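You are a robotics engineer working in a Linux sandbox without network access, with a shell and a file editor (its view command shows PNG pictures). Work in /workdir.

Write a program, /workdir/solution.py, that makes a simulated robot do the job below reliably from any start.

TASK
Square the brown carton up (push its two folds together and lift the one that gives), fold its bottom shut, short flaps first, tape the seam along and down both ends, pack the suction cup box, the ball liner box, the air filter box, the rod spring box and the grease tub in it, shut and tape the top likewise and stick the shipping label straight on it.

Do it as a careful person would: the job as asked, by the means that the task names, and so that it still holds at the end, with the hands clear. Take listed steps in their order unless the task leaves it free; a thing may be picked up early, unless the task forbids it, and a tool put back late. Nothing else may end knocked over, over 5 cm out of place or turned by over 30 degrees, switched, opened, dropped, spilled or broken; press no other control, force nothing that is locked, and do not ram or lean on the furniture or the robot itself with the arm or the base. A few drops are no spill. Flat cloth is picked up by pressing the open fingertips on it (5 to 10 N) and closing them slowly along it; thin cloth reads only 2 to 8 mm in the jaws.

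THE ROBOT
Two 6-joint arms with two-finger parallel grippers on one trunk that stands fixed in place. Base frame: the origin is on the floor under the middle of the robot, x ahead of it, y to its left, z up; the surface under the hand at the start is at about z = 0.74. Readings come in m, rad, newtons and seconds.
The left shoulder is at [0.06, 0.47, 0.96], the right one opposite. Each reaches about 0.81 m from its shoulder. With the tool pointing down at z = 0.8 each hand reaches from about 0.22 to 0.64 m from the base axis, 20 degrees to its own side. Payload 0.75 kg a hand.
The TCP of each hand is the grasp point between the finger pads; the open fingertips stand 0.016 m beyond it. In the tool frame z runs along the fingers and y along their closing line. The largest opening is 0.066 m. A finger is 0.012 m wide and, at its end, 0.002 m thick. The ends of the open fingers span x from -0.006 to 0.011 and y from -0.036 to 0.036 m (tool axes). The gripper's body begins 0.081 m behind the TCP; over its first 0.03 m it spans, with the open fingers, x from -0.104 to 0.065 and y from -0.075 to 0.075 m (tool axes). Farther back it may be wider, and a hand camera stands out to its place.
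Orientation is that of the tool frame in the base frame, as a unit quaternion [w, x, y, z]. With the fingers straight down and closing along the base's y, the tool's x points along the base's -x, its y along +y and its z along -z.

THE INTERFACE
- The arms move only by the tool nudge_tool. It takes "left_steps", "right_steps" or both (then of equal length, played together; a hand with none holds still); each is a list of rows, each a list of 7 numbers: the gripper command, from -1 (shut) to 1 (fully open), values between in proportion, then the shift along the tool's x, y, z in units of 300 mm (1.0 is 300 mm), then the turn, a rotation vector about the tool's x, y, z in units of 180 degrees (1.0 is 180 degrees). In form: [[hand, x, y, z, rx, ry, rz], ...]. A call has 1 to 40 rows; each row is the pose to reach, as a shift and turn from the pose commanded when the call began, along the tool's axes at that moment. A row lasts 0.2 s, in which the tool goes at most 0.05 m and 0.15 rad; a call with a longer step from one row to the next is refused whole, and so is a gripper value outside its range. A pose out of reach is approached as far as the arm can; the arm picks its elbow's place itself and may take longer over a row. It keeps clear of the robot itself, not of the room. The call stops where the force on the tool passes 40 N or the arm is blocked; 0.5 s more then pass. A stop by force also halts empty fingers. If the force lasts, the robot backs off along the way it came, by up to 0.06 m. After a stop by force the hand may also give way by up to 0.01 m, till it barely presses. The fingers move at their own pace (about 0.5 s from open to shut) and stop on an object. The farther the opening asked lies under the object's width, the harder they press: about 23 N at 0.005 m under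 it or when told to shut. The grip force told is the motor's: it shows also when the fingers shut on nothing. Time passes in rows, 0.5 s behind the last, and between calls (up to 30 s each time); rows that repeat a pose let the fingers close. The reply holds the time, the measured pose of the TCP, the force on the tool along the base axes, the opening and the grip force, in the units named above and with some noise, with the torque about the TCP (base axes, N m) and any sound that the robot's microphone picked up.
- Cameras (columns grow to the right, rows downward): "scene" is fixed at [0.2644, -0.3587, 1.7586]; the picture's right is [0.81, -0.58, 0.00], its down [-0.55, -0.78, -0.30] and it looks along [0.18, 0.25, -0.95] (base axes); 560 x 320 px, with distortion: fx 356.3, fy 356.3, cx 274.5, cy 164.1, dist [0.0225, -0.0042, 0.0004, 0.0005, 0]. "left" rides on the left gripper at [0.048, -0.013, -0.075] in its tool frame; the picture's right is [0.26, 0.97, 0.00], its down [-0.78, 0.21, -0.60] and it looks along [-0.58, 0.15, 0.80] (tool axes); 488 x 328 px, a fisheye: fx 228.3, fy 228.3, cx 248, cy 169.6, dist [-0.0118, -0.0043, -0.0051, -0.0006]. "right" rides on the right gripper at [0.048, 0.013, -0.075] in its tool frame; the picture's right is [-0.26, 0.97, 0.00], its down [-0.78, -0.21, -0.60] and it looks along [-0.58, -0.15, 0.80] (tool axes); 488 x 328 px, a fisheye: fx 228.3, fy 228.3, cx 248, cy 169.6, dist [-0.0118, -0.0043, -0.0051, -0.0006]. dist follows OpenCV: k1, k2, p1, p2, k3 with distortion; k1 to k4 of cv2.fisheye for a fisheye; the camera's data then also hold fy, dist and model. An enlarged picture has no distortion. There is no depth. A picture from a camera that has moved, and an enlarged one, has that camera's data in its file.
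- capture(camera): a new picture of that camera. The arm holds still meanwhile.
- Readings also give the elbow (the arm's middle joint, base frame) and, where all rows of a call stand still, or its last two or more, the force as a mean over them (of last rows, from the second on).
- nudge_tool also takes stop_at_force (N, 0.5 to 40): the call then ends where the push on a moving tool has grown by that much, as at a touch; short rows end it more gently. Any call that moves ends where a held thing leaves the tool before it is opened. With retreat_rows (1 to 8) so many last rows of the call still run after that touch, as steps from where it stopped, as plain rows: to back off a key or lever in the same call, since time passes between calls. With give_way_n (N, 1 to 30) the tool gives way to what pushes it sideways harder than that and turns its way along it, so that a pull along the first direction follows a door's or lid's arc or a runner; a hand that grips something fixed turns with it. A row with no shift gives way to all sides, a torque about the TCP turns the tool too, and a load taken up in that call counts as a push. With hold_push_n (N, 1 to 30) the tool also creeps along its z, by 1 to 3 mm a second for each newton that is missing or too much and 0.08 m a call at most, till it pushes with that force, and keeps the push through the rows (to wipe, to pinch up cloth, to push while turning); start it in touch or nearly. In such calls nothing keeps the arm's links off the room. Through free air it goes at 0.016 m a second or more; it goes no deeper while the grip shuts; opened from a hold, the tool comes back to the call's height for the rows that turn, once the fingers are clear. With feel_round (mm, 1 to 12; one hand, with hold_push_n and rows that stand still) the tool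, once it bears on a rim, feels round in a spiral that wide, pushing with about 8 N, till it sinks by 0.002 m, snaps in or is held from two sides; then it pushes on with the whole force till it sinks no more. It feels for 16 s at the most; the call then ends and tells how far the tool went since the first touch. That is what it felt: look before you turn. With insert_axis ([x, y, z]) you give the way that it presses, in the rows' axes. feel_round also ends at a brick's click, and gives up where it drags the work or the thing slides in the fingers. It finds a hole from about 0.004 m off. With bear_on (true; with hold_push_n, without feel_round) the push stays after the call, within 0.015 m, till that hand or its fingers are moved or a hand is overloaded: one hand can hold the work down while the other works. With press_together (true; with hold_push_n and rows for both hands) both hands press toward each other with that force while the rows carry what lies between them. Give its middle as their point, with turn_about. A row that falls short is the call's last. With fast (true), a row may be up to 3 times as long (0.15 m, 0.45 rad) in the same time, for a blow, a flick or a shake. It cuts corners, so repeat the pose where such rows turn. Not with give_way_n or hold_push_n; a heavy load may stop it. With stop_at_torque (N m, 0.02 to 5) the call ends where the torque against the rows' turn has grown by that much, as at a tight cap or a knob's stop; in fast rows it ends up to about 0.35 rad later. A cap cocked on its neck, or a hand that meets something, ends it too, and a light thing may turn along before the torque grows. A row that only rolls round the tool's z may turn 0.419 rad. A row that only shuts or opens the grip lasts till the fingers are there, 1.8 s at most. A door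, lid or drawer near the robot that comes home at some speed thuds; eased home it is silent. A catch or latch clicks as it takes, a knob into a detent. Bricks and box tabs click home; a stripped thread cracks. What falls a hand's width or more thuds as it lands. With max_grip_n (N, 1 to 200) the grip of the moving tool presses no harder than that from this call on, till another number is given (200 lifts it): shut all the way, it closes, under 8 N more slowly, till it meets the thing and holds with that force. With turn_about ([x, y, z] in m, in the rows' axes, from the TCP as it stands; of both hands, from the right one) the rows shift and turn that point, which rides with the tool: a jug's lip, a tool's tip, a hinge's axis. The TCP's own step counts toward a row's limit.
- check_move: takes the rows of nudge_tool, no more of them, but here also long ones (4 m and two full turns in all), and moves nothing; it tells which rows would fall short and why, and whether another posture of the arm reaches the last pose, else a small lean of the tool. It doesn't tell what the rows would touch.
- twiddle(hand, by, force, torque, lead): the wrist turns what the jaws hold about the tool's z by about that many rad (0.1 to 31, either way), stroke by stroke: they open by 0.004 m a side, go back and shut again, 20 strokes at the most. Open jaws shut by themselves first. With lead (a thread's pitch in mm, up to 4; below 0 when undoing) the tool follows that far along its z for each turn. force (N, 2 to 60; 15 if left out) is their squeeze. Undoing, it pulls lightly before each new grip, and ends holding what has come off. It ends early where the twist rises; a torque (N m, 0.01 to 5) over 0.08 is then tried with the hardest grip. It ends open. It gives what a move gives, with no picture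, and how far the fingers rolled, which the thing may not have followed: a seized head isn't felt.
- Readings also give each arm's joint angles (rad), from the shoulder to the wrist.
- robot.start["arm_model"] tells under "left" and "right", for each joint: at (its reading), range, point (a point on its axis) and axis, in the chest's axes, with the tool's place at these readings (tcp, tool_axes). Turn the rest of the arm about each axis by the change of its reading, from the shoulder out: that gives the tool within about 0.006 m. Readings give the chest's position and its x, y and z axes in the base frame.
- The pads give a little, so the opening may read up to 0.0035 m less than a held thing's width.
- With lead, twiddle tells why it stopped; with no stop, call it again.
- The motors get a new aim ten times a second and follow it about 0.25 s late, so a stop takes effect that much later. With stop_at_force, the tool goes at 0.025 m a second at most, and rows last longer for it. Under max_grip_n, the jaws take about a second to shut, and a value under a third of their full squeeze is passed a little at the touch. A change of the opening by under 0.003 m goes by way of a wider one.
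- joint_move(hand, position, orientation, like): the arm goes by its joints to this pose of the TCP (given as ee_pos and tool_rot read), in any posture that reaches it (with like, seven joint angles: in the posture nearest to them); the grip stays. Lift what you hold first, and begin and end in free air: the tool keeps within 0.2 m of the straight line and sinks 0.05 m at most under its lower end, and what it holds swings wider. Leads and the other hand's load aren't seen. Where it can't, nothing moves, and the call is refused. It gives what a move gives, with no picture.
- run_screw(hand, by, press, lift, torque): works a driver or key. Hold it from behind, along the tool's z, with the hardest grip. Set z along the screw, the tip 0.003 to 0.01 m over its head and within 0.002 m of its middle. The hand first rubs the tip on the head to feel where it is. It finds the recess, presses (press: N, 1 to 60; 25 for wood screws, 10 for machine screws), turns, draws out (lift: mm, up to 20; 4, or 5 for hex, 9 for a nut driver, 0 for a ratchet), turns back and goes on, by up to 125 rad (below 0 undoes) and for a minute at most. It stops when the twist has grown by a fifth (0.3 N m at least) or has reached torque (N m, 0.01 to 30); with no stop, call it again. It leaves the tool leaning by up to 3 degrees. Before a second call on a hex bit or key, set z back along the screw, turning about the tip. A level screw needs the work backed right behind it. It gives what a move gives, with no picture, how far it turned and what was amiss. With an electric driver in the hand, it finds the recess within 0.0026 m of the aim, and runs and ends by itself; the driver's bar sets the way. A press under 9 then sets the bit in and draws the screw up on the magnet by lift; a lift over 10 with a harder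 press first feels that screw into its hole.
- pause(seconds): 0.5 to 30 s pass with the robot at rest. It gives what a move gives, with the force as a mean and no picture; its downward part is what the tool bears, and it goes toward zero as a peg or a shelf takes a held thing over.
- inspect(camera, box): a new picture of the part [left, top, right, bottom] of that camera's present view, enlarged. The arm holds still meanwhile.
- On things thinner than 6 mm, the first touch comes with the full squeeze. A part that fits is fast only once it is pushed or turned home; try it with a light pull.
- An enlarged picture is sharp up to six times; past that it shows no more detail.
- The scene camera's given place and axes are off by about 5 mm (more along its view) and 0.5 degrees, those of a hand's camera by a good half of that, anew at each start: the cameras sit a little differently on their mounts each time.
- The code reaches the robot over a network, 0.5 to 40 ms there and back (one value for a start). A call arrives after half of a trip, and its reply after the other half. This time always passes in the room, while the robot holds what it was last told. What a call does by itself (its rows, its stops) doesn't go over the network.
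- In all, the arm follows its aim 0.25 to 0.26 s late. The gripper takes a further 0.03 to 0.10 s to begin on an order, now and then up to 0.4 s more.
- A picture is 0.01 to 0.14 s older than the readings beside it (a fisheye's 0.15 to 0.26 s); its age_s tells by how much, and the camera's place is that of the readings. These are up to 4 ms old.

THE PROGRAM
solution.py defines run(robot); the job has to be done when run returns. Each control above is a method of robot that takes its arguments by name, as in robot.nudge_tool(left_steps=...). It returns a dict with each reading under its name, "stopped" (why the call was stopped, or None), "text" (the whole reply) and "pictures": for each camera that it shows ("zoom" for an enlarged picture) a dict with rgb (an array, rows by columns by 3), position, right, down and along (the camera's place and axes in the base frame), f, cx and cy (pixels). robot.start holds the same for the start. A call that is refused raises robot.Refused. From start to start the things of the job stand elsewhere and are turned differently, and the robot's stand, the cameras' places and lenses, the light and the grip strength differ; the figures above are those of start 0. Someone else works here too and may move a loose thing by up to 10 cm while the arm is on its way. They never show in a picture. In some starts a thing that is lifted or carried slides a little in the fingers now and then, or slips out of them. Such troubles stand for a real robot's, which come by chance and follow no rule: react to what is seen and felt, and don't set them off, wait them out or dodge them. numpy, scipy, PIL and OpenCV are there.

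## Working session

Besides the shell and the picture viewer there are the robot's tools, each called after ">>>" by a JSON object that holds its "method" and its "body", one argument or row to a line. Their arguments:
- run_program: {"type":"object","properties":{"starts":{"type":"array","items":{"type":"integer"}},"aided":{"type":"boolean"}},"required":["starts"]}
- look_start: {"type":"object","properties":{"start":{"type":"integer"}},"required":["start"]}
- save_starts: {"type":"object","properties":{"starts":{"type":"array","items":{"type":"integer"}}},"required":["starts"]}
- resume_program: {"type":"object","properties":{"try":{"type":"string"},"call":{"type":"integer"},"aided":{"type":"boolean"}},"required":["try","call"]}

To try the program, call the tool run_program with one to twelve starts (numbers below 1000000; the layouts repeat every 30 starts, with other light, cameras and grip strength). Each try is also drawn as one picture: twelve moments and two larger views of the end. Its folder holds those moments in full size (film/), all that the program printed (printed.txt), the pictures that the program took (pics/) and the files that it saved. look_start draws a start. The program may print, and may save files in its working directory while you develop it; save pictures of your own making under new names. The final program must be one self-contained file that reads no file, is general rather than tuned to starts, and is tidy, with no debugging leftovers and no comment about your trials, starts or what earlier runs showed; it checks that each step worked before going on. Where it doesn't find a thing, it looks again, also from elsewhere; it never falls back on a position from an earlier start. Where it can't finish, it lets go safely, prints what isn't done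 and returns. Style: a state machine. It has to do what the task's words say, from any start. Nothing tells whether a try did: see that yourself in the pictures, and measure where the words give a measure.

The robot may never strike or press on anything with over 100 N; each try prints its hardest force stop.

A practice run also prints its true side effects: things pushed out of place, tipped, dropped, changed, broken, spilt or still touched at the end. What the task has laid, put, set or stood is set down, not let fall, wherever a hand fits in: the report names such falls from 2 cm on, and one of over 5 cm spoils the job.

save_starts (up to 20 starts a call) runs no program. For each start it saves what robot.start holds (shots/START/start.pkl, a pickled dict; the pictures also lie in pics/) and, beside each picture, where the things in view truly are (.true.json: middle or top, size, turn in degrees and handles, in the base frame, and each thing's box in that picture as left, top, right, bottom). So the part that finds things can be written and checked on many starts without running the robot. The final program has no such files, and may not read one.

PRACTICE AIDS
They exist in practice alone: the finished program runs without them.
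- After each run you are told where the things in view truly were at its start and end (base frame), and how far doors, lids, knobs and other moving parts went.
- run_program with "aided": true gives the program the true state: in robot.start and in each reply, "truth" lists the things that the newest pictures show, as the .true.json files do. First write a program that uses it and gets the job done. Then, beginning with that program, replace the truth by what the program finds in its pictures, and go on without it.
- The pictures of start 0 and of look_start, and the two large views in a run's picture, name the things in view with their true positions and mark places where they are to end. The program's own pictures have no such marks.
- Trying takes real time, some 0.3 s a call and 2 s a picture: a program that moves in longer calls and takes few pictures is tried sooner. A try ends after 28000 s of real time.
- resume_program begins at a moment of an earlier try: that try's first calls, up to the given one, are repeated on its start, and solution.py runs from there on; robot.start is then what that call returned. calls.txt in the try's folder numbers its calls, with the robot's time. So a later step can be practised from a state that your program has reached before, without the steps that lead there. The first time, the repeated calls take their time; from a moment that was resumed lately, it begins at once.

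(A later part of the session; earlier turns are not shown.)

```bash
cd /workdir; cat f/c_things.py f/d_vision.py
```

```text
# ---------------------------------------------------------------- the things of the job

HALF_LENGTH, HALF_WIDTH, CARD, FLAP = 0.1165, 0.0812, 0.004, 0.08
SIDES = ('near', 'far', 'left', 'right')
FLAT_HALF = V(0.1955, 0.132, 0.005)
LABEL_HALF, LABEL_Z = V(0.057, 0.038, 0.0), 0.815
FEEDER = block((-0.034, 0.088), (-0.06, 0.06), (TABLE - LABEL_Z, 0))    # in the label's frame
BOARD_SLOPE = 40

# size and slot are in mm; a slot is x, y and turn in the carton, and the tool's two leans there
Good = namedtuple('Good', 'name tint size slot')
GOODS = [Good('suction cup box', 'teal', (55, 55, 40), (-72, 3, 0, 22, 0)),
         Good('ball liner box', 'green', (60, 40, 30), (60, -27, 180, 18, 10)),
         Good('air filter box', 'blue', (62, 42, 40), (-3, 29, 0, -6, 10)),
         Good('rod spring box', 'red', (62, 40, 28), (71, 26, 180, 20, -10)),
         Good('grease tub', 'yellow', (51, 51, 38), (-8, -28, 0, -20, -10))]
TUB = GOODS[-1]


def drum(centre, radius, low, high, taper=1.0):
    """Points round both ends of an upright cylinder or cone."""
    ring = radius * np.array([heading(angle) for angle in range(0, 360, 12)])
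    return np.vstack([V(*centre, low) + taper * ring, V(*centre, high) + ring])


def good_box(good, x, y, yaw, floor=TABLE):
    return Box(V(x, y, floor + good.size[2] / 2000), rotz(yaw), V(*good.size) / 2000)


def good_shape(good, box):
    if good == TUB:
        return drum(box.centre[:2], box.half[0], box.centre[2] - box.half[2], box.centre[2] + box.half[2], 0.86)
    return corners(box)


# The tape gun's frame: from the middle of the roller, x from the handle to the head, z along the roller.
ROLL, ROLLER_RADIUS, GUN_Z = V(-0.1075, 0.061, 0), 0.0123, 0.7725
HANDLE = block((-0.2955, -0.1665), (0.0232, 0.0448), (-0.02, 0.0145))
GUN_BOXES = [HANDLE, block((-0.034, 0.013), (-0.013, 0.028), (-0.03, 0.025)), block((-0.19, -0.02), (0.0, 0.07), (-0.0325, -0.025)),
             *(Box(ROLL, rotz(angle), V(0.053, 0.022, 0.028)) for angle in range(0, 180, 45))]
GUN_LOOKS = [('red', drum(ROLL[:2], 0.0365, 0.0255, 0.026)), ('dark', drum((0, 0), ROLLER_RADIUS, 0.012, 0.024)),
             ('red', corners(Box(HANDLE.centre, HANDLE.axes, HANDLE.half - V(0.001, 0.001, 0.004)))),
             ('tape', drum(ROLL[:2], 0.055, -0.024, 0.0245))]


class Carton(namedtuple('Carton', 'x y yaw skew near far left right crease')):
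    """The standing carton. yaw points to its near end; the upper flaps' angles count inward from upright.

    crease is the height of the long flaps' creases: it stands on its lower flaps or on its taped bottom.
    """
    ON_FLAPS, ON_BOTTOM = 0.922, 0.846

    @property
    def centre(self):
        return V(self.x, self.y, 0)

    @property
    def along(self):
        return heading(self.yaw)

    @property
    def across(self):
        return heading(self.yaw - 90)

    def at(self, along=0.0, across=0.0, up=0.0):
        """A point toward the near end, toward the left side and above the long creases."""
        return self.centre + self.along * along + self.across * across + UP * (self.crease + up)

    def hinge(self, side):
        """The middle of a side's upper crease, the side's outward direction and its half length."""
        ends = heading(self.yaw - 90 + self.skew)
        sign = 1 if side in ('near', 'left') else -1
        if side in ('near', 'far'):
            return self.at(sign * HALF_LENGTH, up=-CARD), sign * cross(UP, ends), HALF_WIDTH
        return self.at() + sign * HALF_WIDTH * ends, sign * self.across, HALF_LENGTH

    def on_flap(self, side, angle, reach, gap=0.0):
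        """A point off a flap's middle plane, on its outer side, when the flap stands at this angle."""
        hinge, out, _ = self.hinge(side)
        return hinge + (UP * cosd(angle) - out * sind(angle)) * reach + (out * cosd(angle) + UP * sind(angle)) * gap

    def flap(self, side):
        angle, (hinge, out, half) = getattr(self, side), self.hinge(side)
        return Box(self.on_flap(side, angle, FLAP / 2), frame(self.on_flap(side, angle, 1) - hinge, cross(UP, out)),
                   V(half - 0.003, CARD / 2, FLAP / 2))

    def wall(self, side):
        hinge, out, half = self.hinge(side)
        height = hinge[2] - TABLE
        return Box(hinge - UP * height / 2, frame(UP, cross(UP, out)), V(half + 0.001, CARD / 2, height / 2))

    def boxes(self):
        return [self.flap(side) for side in SIDES] + [self.wall(side) for side in SIDES]

    def bulk(self):
        """The same with the inside filled."""
        height = self.crease - TABLE
        return self.boxes() + [Box(self.at(up=-height / 2), rotz(self.yaw), V(HALF_LENGTH, HALF_WIDTH, height / 2))]


class Tube(namedtuple('Tube', 'x y yaw angle')):
    """The carton lying on a long side. (x, y) is its left fold, yaw points to the right one, angle is how far it is open."""

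    @property
    def fold(self):
        return V(self.x, self.y, TABLE)

    @property
    def along(self):
        return heading(self.yaw)

    @property
    def middle(self):
        return self.fold + self.along * (CARD / 2 + HALF_LENGTH + HALF_WIDTH * cosd(self.angle)) + UP * (
            CARD / 2 + HALF_WIDTH * sind(self.angle))

    def boxes(self):
        rise, depth = self.along * cosd(self.angle) + UP * sind(self.angle), cross(UP, self.along)
        return [Box(self.middle + sign * away, frame(run, depth), V(reach, CARD / 2, half))
                for away, run, reach, half in ((rise * HALF_WIDTH, self.along, 0.132, HALF_LENGTH),
                                               (self.along * HALF_LENGTH, rise, 0.128, HALF_WIDTH)) for sign in (1, -1)]


# ---------------------------------------------------------------- pictures

# hue, its tolerance and the least strength, in the plane of log(red / green) and log(green / blue)
TINTS = {'teal': (174, 14, 0.28), 'green': (142, 16, 0.25), 'blue': (235, 20, 0.3), 'red': (6, 20, 0.45),
         'yellow': (82, 11, 0.62), 'tape': (58, 24, 0.66), 'brown': (55, 24, 0.15)}
SHADE = {'teal': 14, 'green': 16}
DEPTHS = V(0.0005, 0.001, 0.002, 0.004)[:, None, None]
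BINS = 12


def ramp(value):
    return np.clip(value + 0.5, 0, 1).astype(np.float32)


def sample(image, uv):
    points = uv.reshape(-1, 2).astype(np.float32)
    padded = np.resize(points, (len(points) // 1000 + 1, 1000, 2)) if len(points) > 1000 else points[None]
    return cv2.remap(image, padded, None, cv2.INTER_LINEAR).ravel()[:len(points)].reshape(uv.shape[:-1])


class Picture:
    """A picture, the true place of its camera, and which pixels the arms leave free."""

    def __init__(self, data, turn, shift, blockers=()):
        self.data, self.size = data, V(*data['rgb'].shape[1::-1])
        self.focal, self.middle = V(data['f'], data.get('fy', data['f'])), V(data['cx'], data['cy'])
        self.fisheye, self.dist = data.get('model') == 'fisheye', data.get('dist', np.zeros(5))
        self.place(turn, shift)
        self.rgb = cv2.GaussianBlur(data['rgb'].astype(np.float32), (0, 0), 0.7)
        log = np.log(self.rgb + 8)
        self.colour = np.dstack([log.mean(2), log[..., 0] - log[..., 1], log[..., 1] - log[..., 2]])
        self.free, self.cache = np.ones(log.shape[:2], np.float32), {}
        if blockers:
            grid = np.dstack(np.meshgrid(*[np.linspace(0, n, int(n / 5)) for n in self.size]))
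            hidden = Solids(blockers).hide(self.eye + 1.5 * self.rays(grid).reshape(-1, 3), self.eye, 0.003)
            self.free = cv2.resize(1 - hidden.reshape(grid.shape[:2]).astype(np.float32), log.shape[1::-1])
        if self.fisheye:
            self.free *= cv2.erode(ramp(self.rgb.max(2) - 8), np.ones((7, 7)))
        self.free[:3] = self.free[-3:] = self.free[:, :3] = self.free[:, -3:] = 0

    def place(self, turn, shift):
        self.eye = self.data['position'] + shift
        self.axes = turn @ np.column_stack([self.data[name] for name in ('right', 'down', 'along')])

    def stretch(self, r):
        k = self.dist
        return 1 + r * r * (k[0] + r * r * (k[1] + r * r * (k[2] + r * r * k[3] if self.fisheye else k[4])))

    def project(self, points):
        local = (points - self.eye) @ self.axes
        side = np.linalg.norm(local[..., :2], axis=-1, keepdims=True) + 1e-12
        r = np.arctan2(side, local[..., 2:]) if self.fisheye else side / np.maximum(local[..., 2:], 1e-3)
        return self.middle + self.focal * local[..., :2] / side * r * self.stretch(np.minimum(r, 1.5))

    def rays(self, uv):
        plane = (uv - self.middle) / self.focal
        r = seen = np.linalg.norm(plane, axis=-1, keepdims=True) + 1e-12
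        for _ in range(6):
            r = seen / self.stretch(np.minimum(r, 1.5))
        angle = r if self.fisheye else np.arctan(r)
        return np.concatenate([plane / seen * np.sin(angle), np.cos(angle)], -1) @ self.axes.T

    def on_plane(self, uv, z):
        ray = self.rays(uv)
        return self.eye + ray * (z - self.eye[2]) / ray[..., 2:]

    def tint(self, name, slack=0):
        """How far each pixel has a colour, from 0 to 1; with slack, also as it looks in the shade."""
        if (name, slack) not in self.cache:
            light, a, b = self.colour.transpose(2, 0, 1)
            strength = np.hypot(a, b)
            if name == 'dark':
                level = ramp((48 - self.rgb.max(2) + 0.65 * self.rgb.min(2)) / 36)
            elif name == 'white':
                level = ramp((light - 4.85) / 0.5) * ramp((0.2 - strength) / 0.1)
            else:
                hue, tolerance, least = TINTS[name]
                off = abs(wrap(np.degrees(np.arctan2(b, a)) - hue + slack / 2))
                level = ramp((tolerance + slack - off) / 8) * ramp((strength - least) / 0.2)
            if name not in ('dark', 'brown'):
                filled = np.zeros_like(level)
                for contour in cv2.findContours((level > 0.4).astype(np.uint8), cv2.RETR_EXTERNAL, cv2.CHAIN_APPROX_SIMPLE)[0]:
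                    hull = cv2.convexHull(contour)
                    if cv2.contourArea(contour) > 0.55 * cv2.contourArea(hull) > 0:
                        cv2.fillConvexPoly(filled, hull, 1.0)
                level = np.maximum(level, cv2.erode(filled, np.ones((3, 3))))
            self.cache[name, slack] = level
        return self.cache[name, slack]

    def blobs(self, tint, z):
        """The patches of a colour, laid on a level plane: middle and area."""
        mask = cv2.morphologyEx((self.tint(tint) * self.free > 0.5).astype(np.uint8), cv2.MORPH_CLOSE, np.ones((3, 3)))
        found = []
        for contour in cv2.findContours(mask, cv2.RETR_EXTERNAL, cv2.CHAIN_APPROX_SIMPLE)[0]:
            if cv2.contourArea(contour) > 20 and self.rays(contour[:, 0])[:, 2].max() < -0.2:
                moments = cv2.moments(cv2.convexHull(self.on_plane(contour[:, 0], z)[:, :2].astype(np.float32) * 1000))
                found.append((V(moments['m10'], moments['m01']) / moments['m00'] / 1000, moments['m00'] / 1e6))
        return found

    def outline(self, vertices, loose=0):
        """Points on a convex body's outline, and outward steps of one metre; not between the last loose vertices."""
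        uv = self.project(vertices)
        first = cv2.convexHull(uv.astype(np.float32), returnPoints=False)[:, 0]
        second = np.roll(first, -1)
        side = uv[second] - uv[first]
        ends = np.r_[0, np.cumsum(np.linalg.norm(side, axis=1) * (np.minimum(first, second) < len(uv) - loose))]
        marks = (np.arange(72) + 0.5) / 72 * ends[-1]
        n = np.searchsorted(ends, marks) - 1
        points = uv[first[n]] + side[n] * ((marks - ends[n]) / np.diff(ends)[n])[:, None]
        normals = side[n, ::-1] * V(1, -1) / np.linalg.norm(side[n], axis=1, keepdims=True)
        return points, normals * self.focal[0] / norm(vertices.mean(0) - self.eye)

    def contrast(self, tint, points, normals):
        """For points of an outline: by how much more the colour shows inside than outside, and whether they are in view."""
        level, free = self.tint(tint, SHADE.get(tint, 0)), sample(self.free, points)
        steps = DEPTHS.reshape(-1, *[1] * points.ndim) * normals
        return (sample(level, points - steps) - sample(level, points + steps)).mean(0) * free, free

    def match(self, tint, vertices):
        """How well a body of one colour fits, and how much of its outline is in view."""
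        points, normals = self.outline(vertices)
        contrast, free = self.contrast(tint, points, normals)
        step = normals / norm(normals[0])
        inner, outer = (cv2.remap(self.colour, (points + s * step).astype(np.float32)[None], None, cv2.INTER_LINEAR)[0] for s in (-1, 1))
        sharp = np.linalg.norm(inner - outer, axis=1) * sample(self.tint(tint, SHADE.get(tint, 0)), points - 4 * step) * free
        return (contrast + np.sqrt(sharp)).mean() / 1.6, free.mean()

    def edges(self, blur):
        """For each direction across it, how much of an edge runs through each pixel, from 0 to 1."""
        if blur not in self.cache:
            smooth = cv2.GaussianBlur(self.colour * np.float32([1, 4, 3]), (0, 0), blur)
            gx, gy = (cv2.Sobel(smooth, cv2.CV_32F, *order) * (blur + 0.7) / 8 for order in ((1, 0), (0, 1)))
            xx, xy, yy = (gx * gx).sum(2), (gx * gy).sum(2), (gy * gy).sum(2)
            free = self.free * (1 - cv2.dilate(cv2.erode(ramp((self.tint('dark') - 0.6) * 5) * ramp(
                (0.2 - np.hypot(self.colour[..., 1], self.colour[..., 2])) / 0.05), np.ones((5, 5))), np.ones((11, 11))))
            layers = []
            for c, s, _ in map(heading, np.arange(BINS) * 180 / BINS):
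                across = np.maximum(c * c * xx + 2 * c * s * xy + s * s * yy, 0)
                strength = np.maximum(np.sqrt(across) - 1.5 * np.sqrt(np.maximum(xx + yy - across, 0)), 0)
                layers.append(strength / (strength + 0.04) * free)
            self.cache[blur] = np.vstack(layers).astype(np.float32)
        return self.cache[blur]

    def support(self, points, runs, blur, shifts=None):
        """How much of an edge shows at points of lines that run a given way; with shifts, for each of them."""
        uv = self.project(points)
        run = self.project(points + 0.001 * runs) - uv
        layer = np.round((np.arctan2(run[:, 1], run[:, 0]) / math.pi + 0.5) * BINS) % BINS
        if shifts is not None:
            uv = uv + sum(shifts[:, n, None, None] * (self.project(points + 0.01 * axis) - uv) / 0.01
                          for n, axis in enumerate((AHEAD, LEFT)))
        return sample(self.edges(blur), np.clip(uv, 0, self.size - 1) + layer[:, None] * V(0, self.size[1]))


def climb(score, start, steps, scales=(4, 2, 1, 0.5, 0.25)):
    """The nearest peak of a score."""
    x = np.array(start, float)
    best = score(x)
    for scale in scales:
        for _ in range(8):
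            before = best
            for step in np.vstack([np.diag(steps), -np.diag(steps)]) * scale:
                if step.any() and (value := score(x + step)) > best:
                    x, best = x + step, value
            if best == before:
                break
    return x


def grid(reach, step):
    line = np.arange(-reach, reach + step / 2, step)
    return np.dstack(np.meshgrid(line, line)).reshape(-1, 2)


# ---------------------------------------------------------------- finding things

def fit_room(picture):
    """The table's near edge, its left edge, and boxes for the table, the wall and what else stands there for good."""
    def plan(image, xs, ys):
        """An image laid on the table, with no value where it is hidden."""
        uv = picture.project(np.stack(np.meshgrid(xs, ys, [TABLE], indexing='ij'), -1)[:, :, 0])
        return np.ma.masked_where(sample(picture.free, uv) < 0.9, sample(image, uv))

    def edge(line, rows):
        """Where wood begins along a line."""
        level = np.ma.median(rows, axis=1)
        steps = [level[n:n + 4].mean() - level[n - 4:n].mean() for n in range(4, len(line) - 4)]
        return line[4 + np.argmax([step or 0 for step in steps])]

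    wood = picture.colour[..., 1] + picture.colour[..., 2]
    xs, ys = np.arange(0.17, 0.42, 0.005), np.arange(0.42, -0.05, -0.005)
    left = edge(ys, plan(wood, np.arange(0.4, 0.9, 0.01), ys).T)
    near = edge(xs, plan(wood, xs, left - np.arange(0.02, 0.85, 0.01)))
    xs, ys = np.arange(0.56, 0.95, 0.005), left - np.arange(0.2, 0.84, 0.01)
    bare = plan(wood, xs, ys)
    pale = (bare < np.ma.median(bare[:12]) / 2).filled(False) & (plan(picture.colour[..., 0], xs, ys) > 4.5).filled(False)
    sheet = cv2.morphologyEx(pale.astype(np.uint8), cv2.MORPH_OPEN, np.ones((3, 3)))
    fronts = np.column_stack([xs[sheet.argmax(0)], ys])[sheet.any(0)]
    room = [PLATFORM, block((near, 1.2), (left - 0.935, left), (0, TABLE)), block((near, 1.2), (left + 0.005, 1), (0, 0.81)),
            block((-0.5, 1.2), (left - 1.2, left - 0.935), (0, 2))]
    lines = [(np.abs(fronts @ heading(yaw)[:2] - away) < 0.008, yaw, away)
             for yaw in range(-20, 21, 2) for away in np.arange(0.5, 0.9, 0.004)]
    on_line, yaw, away = max(lines, key=lambda line: line[0].sum())
    if on_line.sum() >= 12:
        span = fronts[on_line] @ heading(yaw + 90)[:2]
        axes = rotz(yaw) @ rot(LEFT, -BOARD_SLOPE)
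        foot = heading(yaw) * away + heading(yaw + 90) * (span.min() + span.max()) / 2 + UP * TABLE
        room.append(Box(foot + axes @ V(0.2, 0, -0.04), axes, V(0.205, np.ptp(span) / 2 + 0.04, 0.045)))
    return near, left, room


def fit_good(picture, good, floor=TABLE):
    """The good's box, or None where it is not plainly seen."""
    def match(x):
        return picture.match(good.tint, good_shape(good, good_box(good, *x, floor)))

    found = []
    for middle, area in picture.blobs(good.tint, floor + good.size[2] / 1500):
        if 0.35 < area / (good.size[0] * good.size[1] / 1e6) < 2.8:
            yaw = max(range(0, 180, 10), key=lambda angle: match((*middle, angle))[0])
            x = climb(lambda x: match(x)[0], (*middle, yaw), V(0.001, 0.001, 0 if good == TUB else 2))
            score, seen = match(x)
            box = good_box(good, *x, floor)
            lid = picture.project(box.centre + (CORNERS * box.half * V(0.6, 0.6, 0)) @ box.axes.T + UP * box.half[2])
            if seen > 0.55 and score > 0.35 * seen and sample(picture.tint(good.tint), lid).mean() > 0.5:
                found.append((score, tuple(x)))
    return good_box(good, *max(found)[1], floor) if found else None


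def fit_label(picture):
    """The label on its feeder as a flat box whose x points away from the free end, or None."""
    def box(x):
        return Box(V(x[0], x[1], LABEL_Z), rotz(x[2]), LABEL_HALF)

    def score(x):
        return picture.match('white', corners(box(x)))[0]

    found = []
    for middle, area in picture.blobs('white', LABEL_Z):
        if 0.5 < area / (4 * LABEL_HALF[0] * LABEL_HALF[1]) < 1.6:
            yaw = max(range(-90, 90, 5), key=lambda angle: score((*middle, angle)))
            found.append(climb(score, (*middle, yaw), V(0.001, 0.001, 1)))
    best = max(found, key=score, default=None)
    return box(best) if found and score(best) > 0.35 else None


def gun_match(pictures, p, R):
    return sum(picture.match(tint, p + shape @ R.T)[0] for picture in pictures for tint, shape in GUN_LOOKS)


def fit_gun(picture):
    """The pose of the tape gun as it lies on the table, or None."""
    def pose(x):
        return V(x[0], x[1], GUN_Z) - rotz(x[2]) @ ROLL, rotz(x[2])

    def score(x):
        return gun_match([picture], *pose(x))

    found = []
    for middle, area in picture.blobs('red', GUN_Z + 0.026):
        if 0.0025 < area < 0.006:
            yaw = max(range(-90, 90, 3), key=lambda angle: score((*middle, angle)))
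            found.append(climb(score, (*middle, yaw), V(0.001, 0.001, 0.5)))
    best = max(found, key=score, default=None)
    return pose(best) if found and score(best) > 1.3 else None


def box_lines(boxes, eye, hiders=None):
    """Points on the long edges of thin boxes that show from the eye, and the way that each edge runs."""
    points, runs = [], []
    for box in boxes:
        for axis, other in ((0, 2), (2, 0)):
            line = np.linspace(-1, 1, int(box.half[axis] / 0.004) + 3)[1:-1, None] * box.half[axis] * box.axes[:, axis]
            for s, t in itertools.product((1, -1), repeat=2):
                points.append(box.centre + line + s * box.half[1] * box.axes[:, 1] + t * box.half[other] * box.axes[:, other])
                runs.append(np.broadcast_to(box.axes[:, axis], line.shape))
    points, runs = np.vstack(points), np.vstack(runs)
    shown = ~Solids(hiders or boxes).hide(points, eye, -0.0004)
    return points[shown], runs[shown]


def flat_lines(tube):
    """The outline of the flat carton and the slots between its flaps."""
    length, half = 2 * FLAT_HALF[0], FLAT_HALF[1]
    lines = [((0, -0.05), (0, 0.05)), ((length, -0.05), (length, 0.05))]
    for s in (1, -1):
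        lines += [((x, s * 0.055), (x, s * (half - 0.006))) for x in (0.003, 0.158, 0.164, length - 0.003)]
        lines += [((0.005, s * (half - 0.002)), (0.155, s * (half - 0.002))), ((0.168, s * half), (length - 0.005, s * half))]
    axes = rotz(tube.yaw)[:, :2]
    parts = [np.linspace(a, b, int(math.dist(a, b) / 0.006)) @ axes.T for a, b in lines]
    return (tube.fold + UP * 0.0085 + np.vstack(parts),
            np.vstack([np.broadcast_to(unit(part[-1] - part[0]), part.shape) for part in parts]))


def search(picture, guesses, lines, reach, blur=2.0):
    """Among these shapes, each shifted over the table by up to reach, the one whose edges show best."""
    shifts, found = grid(reach, 0.002 * blur if reach > 0.1 else 0.003), []
    for guess in guesses:
        scores = (picture.support(*lines(guess), blur, shifts) - 0.1).sum(1)
        dx, dy = shifts[scores.argmax()]
        found.append((scores.max(), guess._replace(x=guess.x + dx, y=guess.y + dy)))
    return [shape for _, shape in sorted(found, reverse=True)]


def refine(picture, shape, lines, steps, scales=(2, 1, 0.4)):
    """The nearest fit of a shape's edges, its score, and the mean support of the edges that are in view."""
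    def score(x):
        return (picture.support(*lines(type(shape)(*x)), 0.9) - 0.1).sum()

    shape = type(shape)(*climb(score, shape, steps, scales).tolist())
    points, runs = lines(shape)
    seen = sample(picture.free, picture.project(points)).sum()
    return score(shape), picture.support(points, runs, 0.9).sum() / max(seen, 0.4 * len(points)), shape


def fit_flat(picture, middle, reach, yaws):
    """The flat carton, sought round a place, or None."""
    guesses = [Tube(*(middle - heading(yaw) * FLAT_HALF[0])[:2], yaw, 2) for yaw in yaws]
    found = search(picture, guesses, flat_lines, reach, 3.0 if reach > 0.1 else 2.0)[:3]
    _, quality, tube = max(refine(picture, guess, flat_lines, V(0.001, 0.001, 0.3, 0), (4, 2, 1, 0.4)) for guess in found)
    return tube if quality > 0.3 else None


def fit_tube(picture, guess):
    """The opened carton as it lies, or None."""
    def lines(tube):
        return box_lines(tube.boxes(), picture.eye)

    guesses = [guess._replace(yaw=guess.yaw + turn, angle=angle) for turn in range(-16, 17, 2) for angle in (60, 70, 76, 82, 88)]
    found = search(picture, guesses, lines, 0.06)[:4]
    _, quality, tube = max(refine(picture, tube, lines, V(0.001, 0.001, 0.4, 1)) for tube in found)
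    return tube if quality > 0.25 else None


def fit_carton(picture, guess, flaps, reach=0.03, turn=12):
    """The standing carton near a guess, or None; flaps gives the range of angles for each flap that is to be measured."""
    def lines(carton):
        return box_lines(carton.boxes(), picture.eye)

    def with_flaps(carton):
        for side, (low, high) in flaps.items():
            def score(option, side=side):
                points, runs = box_lines([option.flap(side)], picture.eye, option.boxes())
                return (picture.support(points, runs, 0.9) - 0.15).sum() if len(points) else 0

            carton = max((carton._replace(**{side: angle}) for angle in np.arange(low, high + 1, 2.0)), key=score)
        return carton

    guesses = [guess._replace(yaw=guess.yaw + angle) for angle in np.arange(-turn, turn + 1, 1.5)]
    steps = V(0.001, 0.001, 0.4, 0.7, *[1.5 * (side in flaps) for side in SIDES], 0)
    fits = [refine(picture, with_flaps(carton), lines, steps) for carton in search(picture, guesses, lines, reach)[:2]]
    carton = search(picture, [max(fits)[2]], lines, 0.012)[0]
    _, quality, carton = max(fits + [refine(picture, with_flaps(carton), lines, steps)])
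    return carton if quality > 0.22 else None


def finger_shape(p, R, width, side):
    """The last 25 mm of a finger; the last four points are where it is cut off."""
    sections = [(x, side * (width / 2 + y), z) for xs, ys, z in (((-0.0013, 0.0057), (0, 0.002), 0.0163),
                                                                ((-0.0098, 0.0147), (0.002, 0.011), -0.009)) for x in xs for y in ys]
    return p + np.array(sections) @ R.T


def find_fingers(picture, p, R, width, reach):
    """Where the two fingertips show in a picture: (place in the tool frame, pixel) for each that is plainly seen."""
    outlines = [picture.outline(finger_shape(p, R, width, side), loose=4) for side in (1, -1)]
    scale = norm(outlines[0][1][0])

    def best(parts, shifts):
        scores = sum(picture.contrast('dark', points + shifts[:, None], normals)[0].mean(1) for points, normals in parts)
        return shifts[scores.argmax()], scores.max()

    common, _ = best(outlines, grid(reach, 0.001) * scale)
    found = []
    for side, outline in zip((1, -1), outlines):
        shift, _ = best([outline], common + grid(0.005, 0.0005) * scale)
        shift, score = best([outline], shift + grid(0.0005, 0.000125) * scale)
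        tip = V(0.002, side * width / 2, 0.012)
        if score > 0.35:
            found.append((tip, picture.project(p + R @ tip) + shift))
    return found


def solve_errors(arms, sights, touches):
    """The scene camera's turn and shift and both arms' joint offsets, from fingertips seen and the table touched."""
    def pose(x, hand, angles):
        return arms[hand].kin.pose(angles + x[6:].reshape(2, 6)[HANDS.index(hand)])

    def misfit(x):
        out = [x / np.r_[[0.007] * 3, 0.005, 0.005, 0.009, np.tile([0.012, 0.012, 0.012, 0.035, 0.035, 0.035], 2)] * 0.7]
        for hand, angles, picture, fingers in sights:
            p, R = pose(x, hand, angles)
            picture.place(rmat(x[:3]), x[3:6])
            out += [(picture.project(p + R @ tip) - uv) * norm(p - picture.eye) / picture.focal[0] / 0.0008 for tip, uv in fingers]
        for hand, angles in touches:
            p, R = pose(x, hand, angles)
            out.append([(hand_points(p, R, 0)[:, 2].min() + 0.0005 - TABLE) / 0.0006])
        return np.concatenate(out)

    result = least_squares(misfit, np.zeros(18), loss='soft_l1', x_scale=0.01, max_nfev=40)
    return result.x, float(np.median(np.abs(misfit(result.x)[18:]))) * 0.0008
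```

```bash
cd /workdir; cat f/e_moves.py
```

```text
# ---------------------------------------------------------------- the hands' work, as lists of strokes

Stroke = namedtuple('Stroke', 'speed ways hold')
POINT = V(0, 0, TIP[2])
OUTSIDE = HALF_LENGTH + CARD / 2
TUBE_SLIDE, TUBE_REST = 0.122, 82       # how far squaring slides the carton, and the angle that it springs back to
SHORT_REST, SPREAD_REST = 68, -63       # where flaps come to rest after being bent right in or right out


def stroke(speed, hold=0, **ways):
    return Stroke(speed, {hand: [way] if isinstance(way, tuple) else way for hand, way in ways.items()}, hold)


def together(speed, pairs, hold=0):
    return stroke(speed, hold, left=[pair[0] for pair in pairs], right=[pair[1] for pair in pairs])


def keys_of(strokes, hand):
    return [key for part in strokes for key in part.ways.get(hand, [])]


def mix(start, end, share):
    """A carton or tube part of the way from one place to another."""
    return end._replace(x=start.x + share * (end.x - start.x), y=start.y + share * (end.y - start.y),
                        yaw=start.yaw + share * wrap(end.yaw - start.yaw))


def dragging(flat, goal, shoulders):
    """Both hands press on the flat carton and slide it."""
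    def both(share, up, press=0, pull=0):
        tube, keys = mix(flat, goal, share), []
        for along, shoulder in zip((0.03, 0.3), shoulders):
            start, end, now = (place.fold + place.along * along for place in (flat, goal, tube))
            toward = (shoulder - start) * FLAT
            R = leaning(toward, np.interp(norm(toward), (0.5, 0.72), (5, 45)), toward)
            keys.append((*tip_at(now + UP * (0.009 + up), R, 0), pull * (end - start) / max(norm(end - start), 0.015) - press * UP))
        return keys

    return [together(0.1, [both(0, 0.08), both(0, 0.015)]), together(0.03, [both(0, -0.001), both(0, -0.001, 7)], 1),
            together(0.06, [both(share, -0.001, 7, 4) for share in np.linspace(0.25, 1, 4)], 2),
            together(0.02, [both(1, 0), both(1, 0.008)]), together(0.1, [both(1, 0.08)])]


def fold_key(flat, hand, along, up, lean=None, push=0, press=0, tip=TIP):
    """An open hand beside a fold of the flat carton, pushing toward the other fold and pressing down."""
    toward = flat.along * (1 if hand == 'right' else -1)
    if lean is None:
        lean = 10 if hand == 'right' else np.interp(norm((flat.fold - LEFT_SHOULDER) * FLAT), (0.57, 0.64), (12, 24))
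    return (*tip_at(flat.fold + flat.along * along + UP * up, leaning(toward, lean, toward), OPEN, tip), -push * toward - press * UP)


def beside_folds(flat, up):
    return [fold_key(flat, 'left', -0.016, up), fold_key(flat, 'right', 0.409, up)]


def squeezing(flat, floors, push, lift):
    """The left hand stops its fold on the table while the right one pushes the other in and lifts it."""
    return [fold_key(flat, 'left', -0.003, floors[0] - 0.002, push=push, press=5),
            fold_key(flat, 'right', 0.396 - 0.15 * lift, floors[1] + lift, push=push)]


def raising_walls(flat, floors=(0, 0)):
    """The right hand takes the rising fold up and well past square, so that it springs back square."""
    def slide(angle):
        return TUBE_SLIDE * (cosd(45) - cosd(np.clip(angle, 45, 105))) / (cosd(45) - cosd(105))

    def behind(angle, push):
        if angle <= 45:
            return squeezing(flat, floors, push, 0)[0]
        up = np.interp(angle, (50, 70, 90), (0.009, 0.018, 0.025))
        return fold_key(flat, 'left', slide(angle) + (up - 0.007) * cosd(angle) / sind(angle), up,
                        np.interp(angle, (50, 70, 105), (24, 33, 58)), push)

    def corner(angle, overlap, press, push=0):
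        return fold_key(flat, 'right', slide(angle) - overlap + 0.232 + 0.16 * cosd(angle), 0.004 + 0.16 * sind(angle) - press,
                        np.interp(angle, (30, 60, 100), (10, 0, -32)), push, tip=V(-0.005, 0, 0))

    def both(angle):
        push = np.interp(angle, (30, 60, 105), (13, 7, 3))
        return behind(angle, push), corner(angle, 0.003, np.interp(angle, (80, 105), (0, 0.006)), push)

    p, R, *_ = behind(105, 0)
    return [together(0.04, [both(angle) for angle in (32, 45, 52, 60, 70, 80, 90, 100, 105)], 1),
            stroke(0.06, left=[(p - flat.along * back + UP * up, R) for back, up in ((0.03, 0.015), (0.07, 0.04), (0.14, 0.08))],
                   right=[corner(angle, 0.008, 0.007) for angle in (112, 118, 122)]),
            stroke(0.03, 2, right=[corner(angle, 0.004, 0.007) for angle in (130, 138)]),
            stroke(0.04, right=[corner(angle, 0, -0.002) for angle in range(130, 79, -10)]),
            stroke(0.08, right=corner(80, -0.02, -0.052))]


def opened(flat):
    return Tube(*(flat.fold + flat.along * TUBE_SLIDE)[:2].tolist(), flat.yaw, TUBE_REST)


def standing(tube, goal):
    """Both hands squeeze the tube by its ends and tip it up, so that its bottom flaps point upward."""
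    def both(share, z, tilt, gap):
        along = heading(tube.yaw + share * wrap(goal.yaw + 180 - tube.yaw))
        centre = (tube.middle + share * (goal.centre - tube.middle)) * FLAT + UP * z
        keys = []
        for inward, turn, cone, opening in ((along, tilt, 30, OPEN), (-along, 0.3 * tilt, 42, 0)):
            side = rot(-along, turn) @ UP
            R = frame(inward * cosd(cone) - side * sind(cone), -side)
            keys.append(tip_at(centre - inward * (OUTSIDE + gap), R, opening, POINT))
        return keys

    low, high = tube.middle[2], TABLE + FLAT_HALF[1]
    carry = [both(share, np.interp(share, (0.15, 0.45, 0.8, 1), (low + 0.04, 0.91, 0.91, high + 0.015)),
                  -45 + 90 * (share - 0.15) / 0.85, -0.01) for share in np.linspace(0.15, 1, 7)]
    return [together(0.1, [both(0, low + 0.08, -45, 0.035), both(0, low, -45, 0.025)]), together(0.03, [both(0, low, -45, -0.01)], 1),
            together(0.08, carry), together(0.03, [both(1, high, 45, -0.01)], 1), together(0.04, [both(1, high, 45, 0.025)]),
            together(0.1, [both(1, high + 0.08, 30, 0.04)])]


def folding_short(carton):
    """Both short flaps are pushed in at once, as far as they go."""
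    def both(angle, gap=0.0, up=0.0):
        keys = []
        for side, leans, aside in (('near', (35, 30, 28), 0.12), ('far', (22, 15, 12), 0.22)):
            out = carton.hinge(side)[1]
            z = -(UP + out * math.tan(math.radians(np.interp(angle, (0, 90, 135), leans))) - carton.across * aside)
            reach = np.interp(angle, (0, 90, 140), (0.06, 0.055, 0.06))
            point = carton.on_flap(side, angle, reach, 0.004 + gap) + carton.across * 0.015 + UP * up
            keys.append(tip_at(point, frame(z, -carton.across), 0))
        return keys

    start = min(carton.near, carton.far)
    return [together(0.1, [both(start, 0.02, 0.05), both(start, 0.02)]),
            together(0.05, [both(angle) for angle in np.linspace(start, 145, 11)], 2),
            together(0.05, [both(angle) for angle in (110, 85, 60)]), together(0.1, [both(45, 0.02, 0.05)])]


def pulling(carton, goal):
    """The right hand pinches the right long flap and slides the carton by it."""
    def pinch(share, reach, opening):
        place = mix(carton, goal, share)
        return tip_at(place.on_flap('right', carton.right, reach), leaning(place.across, carton.right, place.along), opening)

    return [stroke(0.08, right=[pinch(0, 0.12, 0.05), pinch(0, 0.046, 0.05)]), stroke(0.1, 4, right=pinch(0, 0.046, 0)),
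            stroke(0.07, 2, right=[pinch(share, 0.048, 0) for share in np.linspace(0, 1, 7)]),
            stroke(0.1, 2, right=pinch(1, 0.048, 0.04)), stroke(0.1, right=pinch(1, 0.125, 0.04))]


def flap_pinch(carton, side, angle, opening, back=0.0, press=0.0):
    """The left hand at the near end of a long flap."""
    hinge, out, _ = carton.hinge(side)
    turn = rot(cross(out, UP), angle)
    return tip_at(hinge - UP * press + turn @ (carton.along * (0.095 + back) + UP * (0.05 + 0.3 * back)),
                  turn @ leaning(carton.along, 66, carton.along), opening)


def flap_press(carton, across, up, opening):
    """The right hand's fingertips on the long flaps."""
    return tip_at(carton.at(-0.03, across, CARD / 2 + up), leaning(carton.along, 0, carton.along), opening)


def folding_left(carton):
    """The right hand holds the short flaps down while the left one folds the left flap over them; the right one takes it over."""
    def fold(angles):
        return [flap_pinch(carton, 'left', angle, 0, press=0.004) for angle in angles]

    t, start = carton.along, carton.left
    R = rot(t, -20) @ leaning(-t, 28, -carton.across)
    wedge = tip_at(carton.at(0.055, 0.008, -0.012), R, OPEN, TIP + LEFT * math.copysign(0.034, R[:, 1] @ t))
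    out = [(wedge[0] + unit(UP * 0.88 - t * 0.47) * away, R) for away in (0.035, 0.12)]
    return [stroke(0.08, left=[raised(flap_pinch(carton, 'left', start, 0.04, 0.07), 0.02), flap_pinch(carton, 'left', start, 0.04, 0.05)],
                   right=[raised(wedge, 0.14), raised(wedge, 0.05)]),
            stroke(0.04, 1, left=flap_pinch(carton, 'left', start, 0.04), right=wedge),
            stroke(0.1, 4, left=flap_pinch(carton, 'left', start, 0)),
            stroke(0.04, 1, left=fold(np.linspace(start, 52, 7))),
            stroke(0.04, left=fold([55]), right=out[0]), stroke(0.12, right=out[1]),
            stroke(0.1, 1, left=fold([60, 70, 78]), right=flap_press(carton, 0.028, 0.09, 0)),
            stroke(0.12, right=flap_press(carton, 0.028, 0.025, 0)), stroke(0.03, 1, right=flap_press(carton, 0.028, 0.003, 0)),
            stroke(0.1, 2, left=flap_pinch(carton, 'left', 78, 0.012)), stroke(0.05, left=flap_pinch(carton, 'left', 78, 0.012, 0.05)),
            stroke(0.03, 1, right=flap_press(carton, 0.028, -0.012, 0))]


def folding_right(carton):
    """The left hand folds the right flap, and the right hand opens to hold both."""
    start = carton.right
    return [stroke(0.12, left=[flap_pinch(carton, 'left', 40, 0.04, 0.06), flap_pinch(carton, 'right', start, 0.04, 0.06)]),
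            stroke(0.05, 1, left=flap_pinch(carton, 'right', start, 0.04)), stroke(0.1, 4, left=flap_pinch(carton, 'right', start, 0)),
            stroke(0.04, 1, left=[flap_pinch(carton, 'right', angle, 0, press=0.004) for angle in np.linspace(start, 76, 9)]),
            stroke(0.05, right=[flap_press(carton, 0.028, 0.012, 0), flap_press(carton, 0.042, 0.05, 0)]),
            stroke(0.1, 2, right=flap_press(carton, 0.042, 0.05, OPEN)),
            stroke(0.04, 1, right=[flap_press(carton, across, up, OPEN)
                                   for across, up in ((0.02, 0.048), (0.016, 0.03), (0.004, 0.015), (0, 0.003))]),
            stroke(0.1, 2, left=flap_pinch(carton, 'right', 78, 0.012)), stroke(0.05, left=flap_pinch(carton, 'right', 78, 0.012, 0.05)),
            stroke(0.03, 1, right=flap_press(carton, 0, -0.018, OPEN)),
            stroke(0.12, left=raised(flap_pinch(carton, 'right', 60, 0.012, 0.09), 0.05))]


def straddling(carton):
    """The left hand presses both long flaps down at the near end."""
    key = tip_at(carton.at(0.07, 0, CARD / 2), leaning(carton.along, 35, carton.along), OPEN)
    return [stroke(0.1, 1, left=[(key[0] + carton.along * 0.04 + UP * 0.07, *key[1:]), raised(key, 0.018)]),
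            stroke(0.03, 1, left=raised(key, -0.022))]


def steadying(carton):
    """The left hand presses on the left flap, out of the gun's way."""
    toward = carton.across * cosd(40) + carton.along * sind(40)
    key = tip_at(carton.at(0, 0.05, CARD / 2), leaning(toward, 55, toward), 0)
    return [stroke(0.1, left=[raised(key, 0.08), raised(key, 0.02)]), stroke(0.03, 1, left=raised(key, -0.025))]


class Seat(namedtuple('Seat', 'droop along across')):
    """How the gun sits in the right hand: it swings about the pads till its handle bears on the hand."""

    def tool(self, p, R):
        """The tool's pose for a pose of the gun."""
        return p + R @ V(self.along, 0.035, self.across), R @ frame(V(sind(self.droop), 0, -cosd(self.droop)), AHEAD)

    def gun(self, p, R):
        offset, turn = self.tool(np.zeros(3), np.eye(3))
        return p - R @ turn.T @ offset, R @ turn.T


PICKED, DROOPED = Seat(10, -0.1875, -0.0035), Seat(45, -0.195, -0.003)


def fit_seat(picture, tool):
    """The gun's seat in a hand that has this pose, or None."""
    def score(x):
        return gun_match([picture], *Seat(*x).gun(*tool)) - (((x - V(*DROOPED)) / V(60, 0.04, 0.02)) ** 2).sum()

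    start = max((V(droop, DROOPED.along + slide, DROOPED.across) for droop in range(20, 71, 2) for slide in (-0.008, 0, 0.008)), key=score)
    best = climb(score, start, V(0.5, 0.001, 0.001))
    return Seat(*best.tolist()) if score(best) > 0.5 else None


def gun_arc(gun, angle, turn):
    """The hand on the handle, when the gun is tipped up on its head by an angle."""
    p, R = PICKED.tool(*gun)
    head = (gun[0] + gun[1] @ V(0.0105, 0.034, 0)) * FLAT + UP * (TABLE + 0.003)
    return head + rot(gun[1][:, 1], angle) @ (p - head), rotz(turn) @ R


def gun_upright(point, travel, lean):
    """The pose of the gun with its roller on a point and its handle leaning the way that it travels."""
    u, v = -travel * sind(lean) - UP * cosd(lean), -travel * cosd(lean) + UP * sind(lean)
    return point, np.column_stack([u, v, cross(u, v)])


def taping(carton, seat):
    """The roller's way: up the far end and onto the top; along the rest of the top; down the near end and off."""
    def roller(speed, *places):
        return stroke(speed, 1, right=[seat.tool(*gun_upright(carton.at(along, 0, CARD / 2 + up), carton.along, lean))
                                       for along, up, lean in places])

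    wall, top = OUTSIDE + ROLLER_RADIUS, ROLLER_RADIUS - 0.008
    steep = 82 if carton.crease == Carton.ON_FLAPS else 72
    return ([roller(0.1, (-0.17, 0.06, 10), (-0.17, 0.02, 18), (-0.16, -0.058, 12)), roller(0.04, (0.035 - wall, -0.058, 12)),
             roller(0.012, (0.035 - wall, -0.04, 18), (0.035 - wall, -0.004, 18), (0.02 - wall, 0.002, 16),
                    (0.004 - OUTSIDE, top, 13), (0.02 - OUTSIDE, top, 12)),
             roller(0.02, (-0.04, top, 12))],
            [roller(0.025, (0.04, top, 28), (OUTSIDE - 0.005, top, 46))],
            [roller(0.04, (OUTSIDE + 0.01, top, 50), (OUTSIDE + 0.04, 0.004, 66), (OUTSIDE + 0.038, -0.003, steep)),
             roller(0.03, (wall - 0.02, -0.003, steep)), roller(0.012, (wall - 0.02, -0.055, steep)),
             roller(0.05, (wall + 0.008, -0.055, steep), (OUTSIDE + 0.035, 0, 70), (OUTSIDE + 0.04, 0.06, 55)),
             roller(0.1, (0, 0.12, 25))])


def turning_over(carton, goal):
    """Both hands squeeze the carton by its ends; the right one turns it half round about the left fingertips."""
    def both(place, z, turn, gap, cone):
        t = place.along
        side, cone = rot(t, -turn) @ UP, cone * cosd(turn)
        behind = heading(np.interp(place.yaw, (118, 140), (148, 158)))
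        return [tip_at(place.centre + t * (OUTSIDE + gap) + UP * z, leaning(behind, 60, -UP), 0),
                tip_at(place.centre - t * (OUTSIDE + gap) + UP * z, frame(t * cosd(cone) - side * sind(cone), side), OPEN)]

    low, high, top = 0.809, 0.855, 0.925
    middle = mix(carton, goal, 0.5)._replace(yaw=118)
    return [together(0.1, [both(carton, high + 0.075, 0, 0.016, 80), both(carton, high, 0, 0.018, 65)]),
            together(0.03, [both(carton, high, 0, -0.012, 65)], 1),
            together(0.06, [both(carton, high + 0.02, 0, -0.012, 65), both(middle._replace(yaw=125), top - 0.03, 0, -0.012, 50),
                            both(middle, top, 10, -0.012, 40)]),
            together(0.08, [both(middle, top, turn, -0.012, 38) for turn in range(20, 181, 10)]),
            together(0.06, [both(mix(middle, goal, 0.5), top - 0.03, 180, -0.012, 40), both(goal, low + 0.03, 180, -0.012, 42)]),
            together(0.03, [both(goal, low - 0.002, 180, -0.012, 42)], 1), together(0.04, [both(goal, low, 180, 0.02, 42)]),
            together(0.12, [both(goal, low + 0.12, 180, 0.03, 50)])]


def spreading(carton):
    """Both long flaps are bent right out, to let the hand into the carton."""
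    def both(angle, reach=0.055, gap=0.0):
        t, m, lean = carton.along, carton.across, np.interp(-angle, (0, 90), (25, 20))
        return [tip_at(carton.on_flap(side, angle, reach, -0.005 - gap) + t * 0.06, R, 0)
                for side, R in (('left', leaning(m + 1.2 * t, lean + 15, t)), ('right', leaning(-m, lean, -m)))]

    start = min(carton.left, carton.right, 0)
    return [together(0.08, [both(start, 0.125, 0.01), both(start, 0.1, 0.022), both(start, gap=0.022)]),
            together(0.045, [both(angle) for angle in np.linspace(start, -135, 10)], 2),
            together(0.05, [both(angle) for angle in (-110, -85, -60, -40)]),
            together(0.1, [[raised(key, 0.08) for key in both(-40)]])]


def gathering(carton):
    """Both long flaps are pushed back past upright."""
    def both(angle, reach=None):
        t, m = carton.along, carton.across
        reach = reach or np.interp(angle, (-80, -50, 0), (0.08, 0.065, 0.055))
        return [tip_at(carton.on_flap('left', angle, reach, 0.004) + t * 0.085,
                       leaning(0.35 * m + t, np.interp(angle, (-50, 30), (66, 55)), t), 0),
                tip_at(carton.on_flap('right', angle, reach, 0.004) + t * 0.065,
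                       leaning(-m, np.interp(angle, (-60, 0), (28, 22)), -m), OPEN)]

    return [together(0.08, [[raised(key, 0.1) for key in both(-85, 0.105)], both(-85, 0.105)]),
            together(0.045, [both(angle) for angle in range(-80, 26, 15)], 2), together(0.05, [both(0), both(-30)]),
            together(0.1, [[raised(key, 0.08) for key in both(-45, 0.07)]])]


Grasp = namedtuple('Grasp', 'turn lean roll')


def good_key(box, grasp):
    """The hand round the upper part of a good, closing across its width."""
    R = box.axes @ rotz(grasp.turn) @ rot(AHEAD, grasp.roll) @ rot(LEFT, grasp.lean) @ np.diag([-1., 1., -1.])
    return box.centre + UP * (box.half[2] - 0.002 - 0.008 * (1 - cosd(grasp.lean))), R


def label_key(point, ahead, opening):
    """The left hand with its fingers one over the other, pointing a little below level."""
    return tip_at(point, frame(ahead * cosd(26) - UP * sind(26), cross(ahead, UP)), opening)


def peeling(label):
    """The left hand pinches the label's free end and draws it off the feeder."""
    def key(along, up, opening):
        return label_key(label.centre + label.axes[:, 0] * (along - LABEL_HALF[0]) + UP * up, label.axes[:, 0], opening)

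    return [stroke(0.12, left=[key(-0.06, 0.09, 0.03), key(-0.04, 0.005, 0.03)]), stroke(0.04, 1, left=key(0.012, 0, 0.03)),
            stroke(0.1, 4, left=key(0.012, 0, 0)), stroke(0.035, left=[key(-0.04, 0.01, 0), key(-0.11, 0.03, 0)]),
            stroke(0.08, left=key(-0.11, 0.15, 0))]


def labelling(carton):
    """The left hand lays the label on the left flap, and the right one dabs it down."""
    def hold(along, up, opening=0):
        return label_key(carton.at(along - 0.009, LABEL_HALF[1], up), -carton.along, opening)

    def dab(along):
        key = tip_at(carton.at(along, LABEL_HALF[1]), leaning(-carton.along, 12, carton.along), 0.04)
        return [stroke(0.08, right=[raised(key, 0.05), raised(key, 0.012)]), stroke(0.03, 2, right=raised(key, -0.009)),
                stroke(0.06, right=raised(key, 0.05))]

    return ([stroke(0.08, left=[hold(0.024, 0.12), hold(0.024, 0.075)]),
             stroke(0.03, 1, left=[hold(0.026, 0.058), hold(0.037, 0.035), hold(0.043, 0.013)])],
            [*dab(-0.042), *dab(-0.008)[:2], stroke(0.1, 2, left=hold(0.043, 0.015, 0.008)), stroke(0.03, left=hold(0.08, 0.026, 0.008)),
             stroke(0.1, left=hold(0.14, 0.14, 0.008)), dab(-0.008)[2], *dab(0.025), *dab(0.046), *dab(-0.042)])
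```

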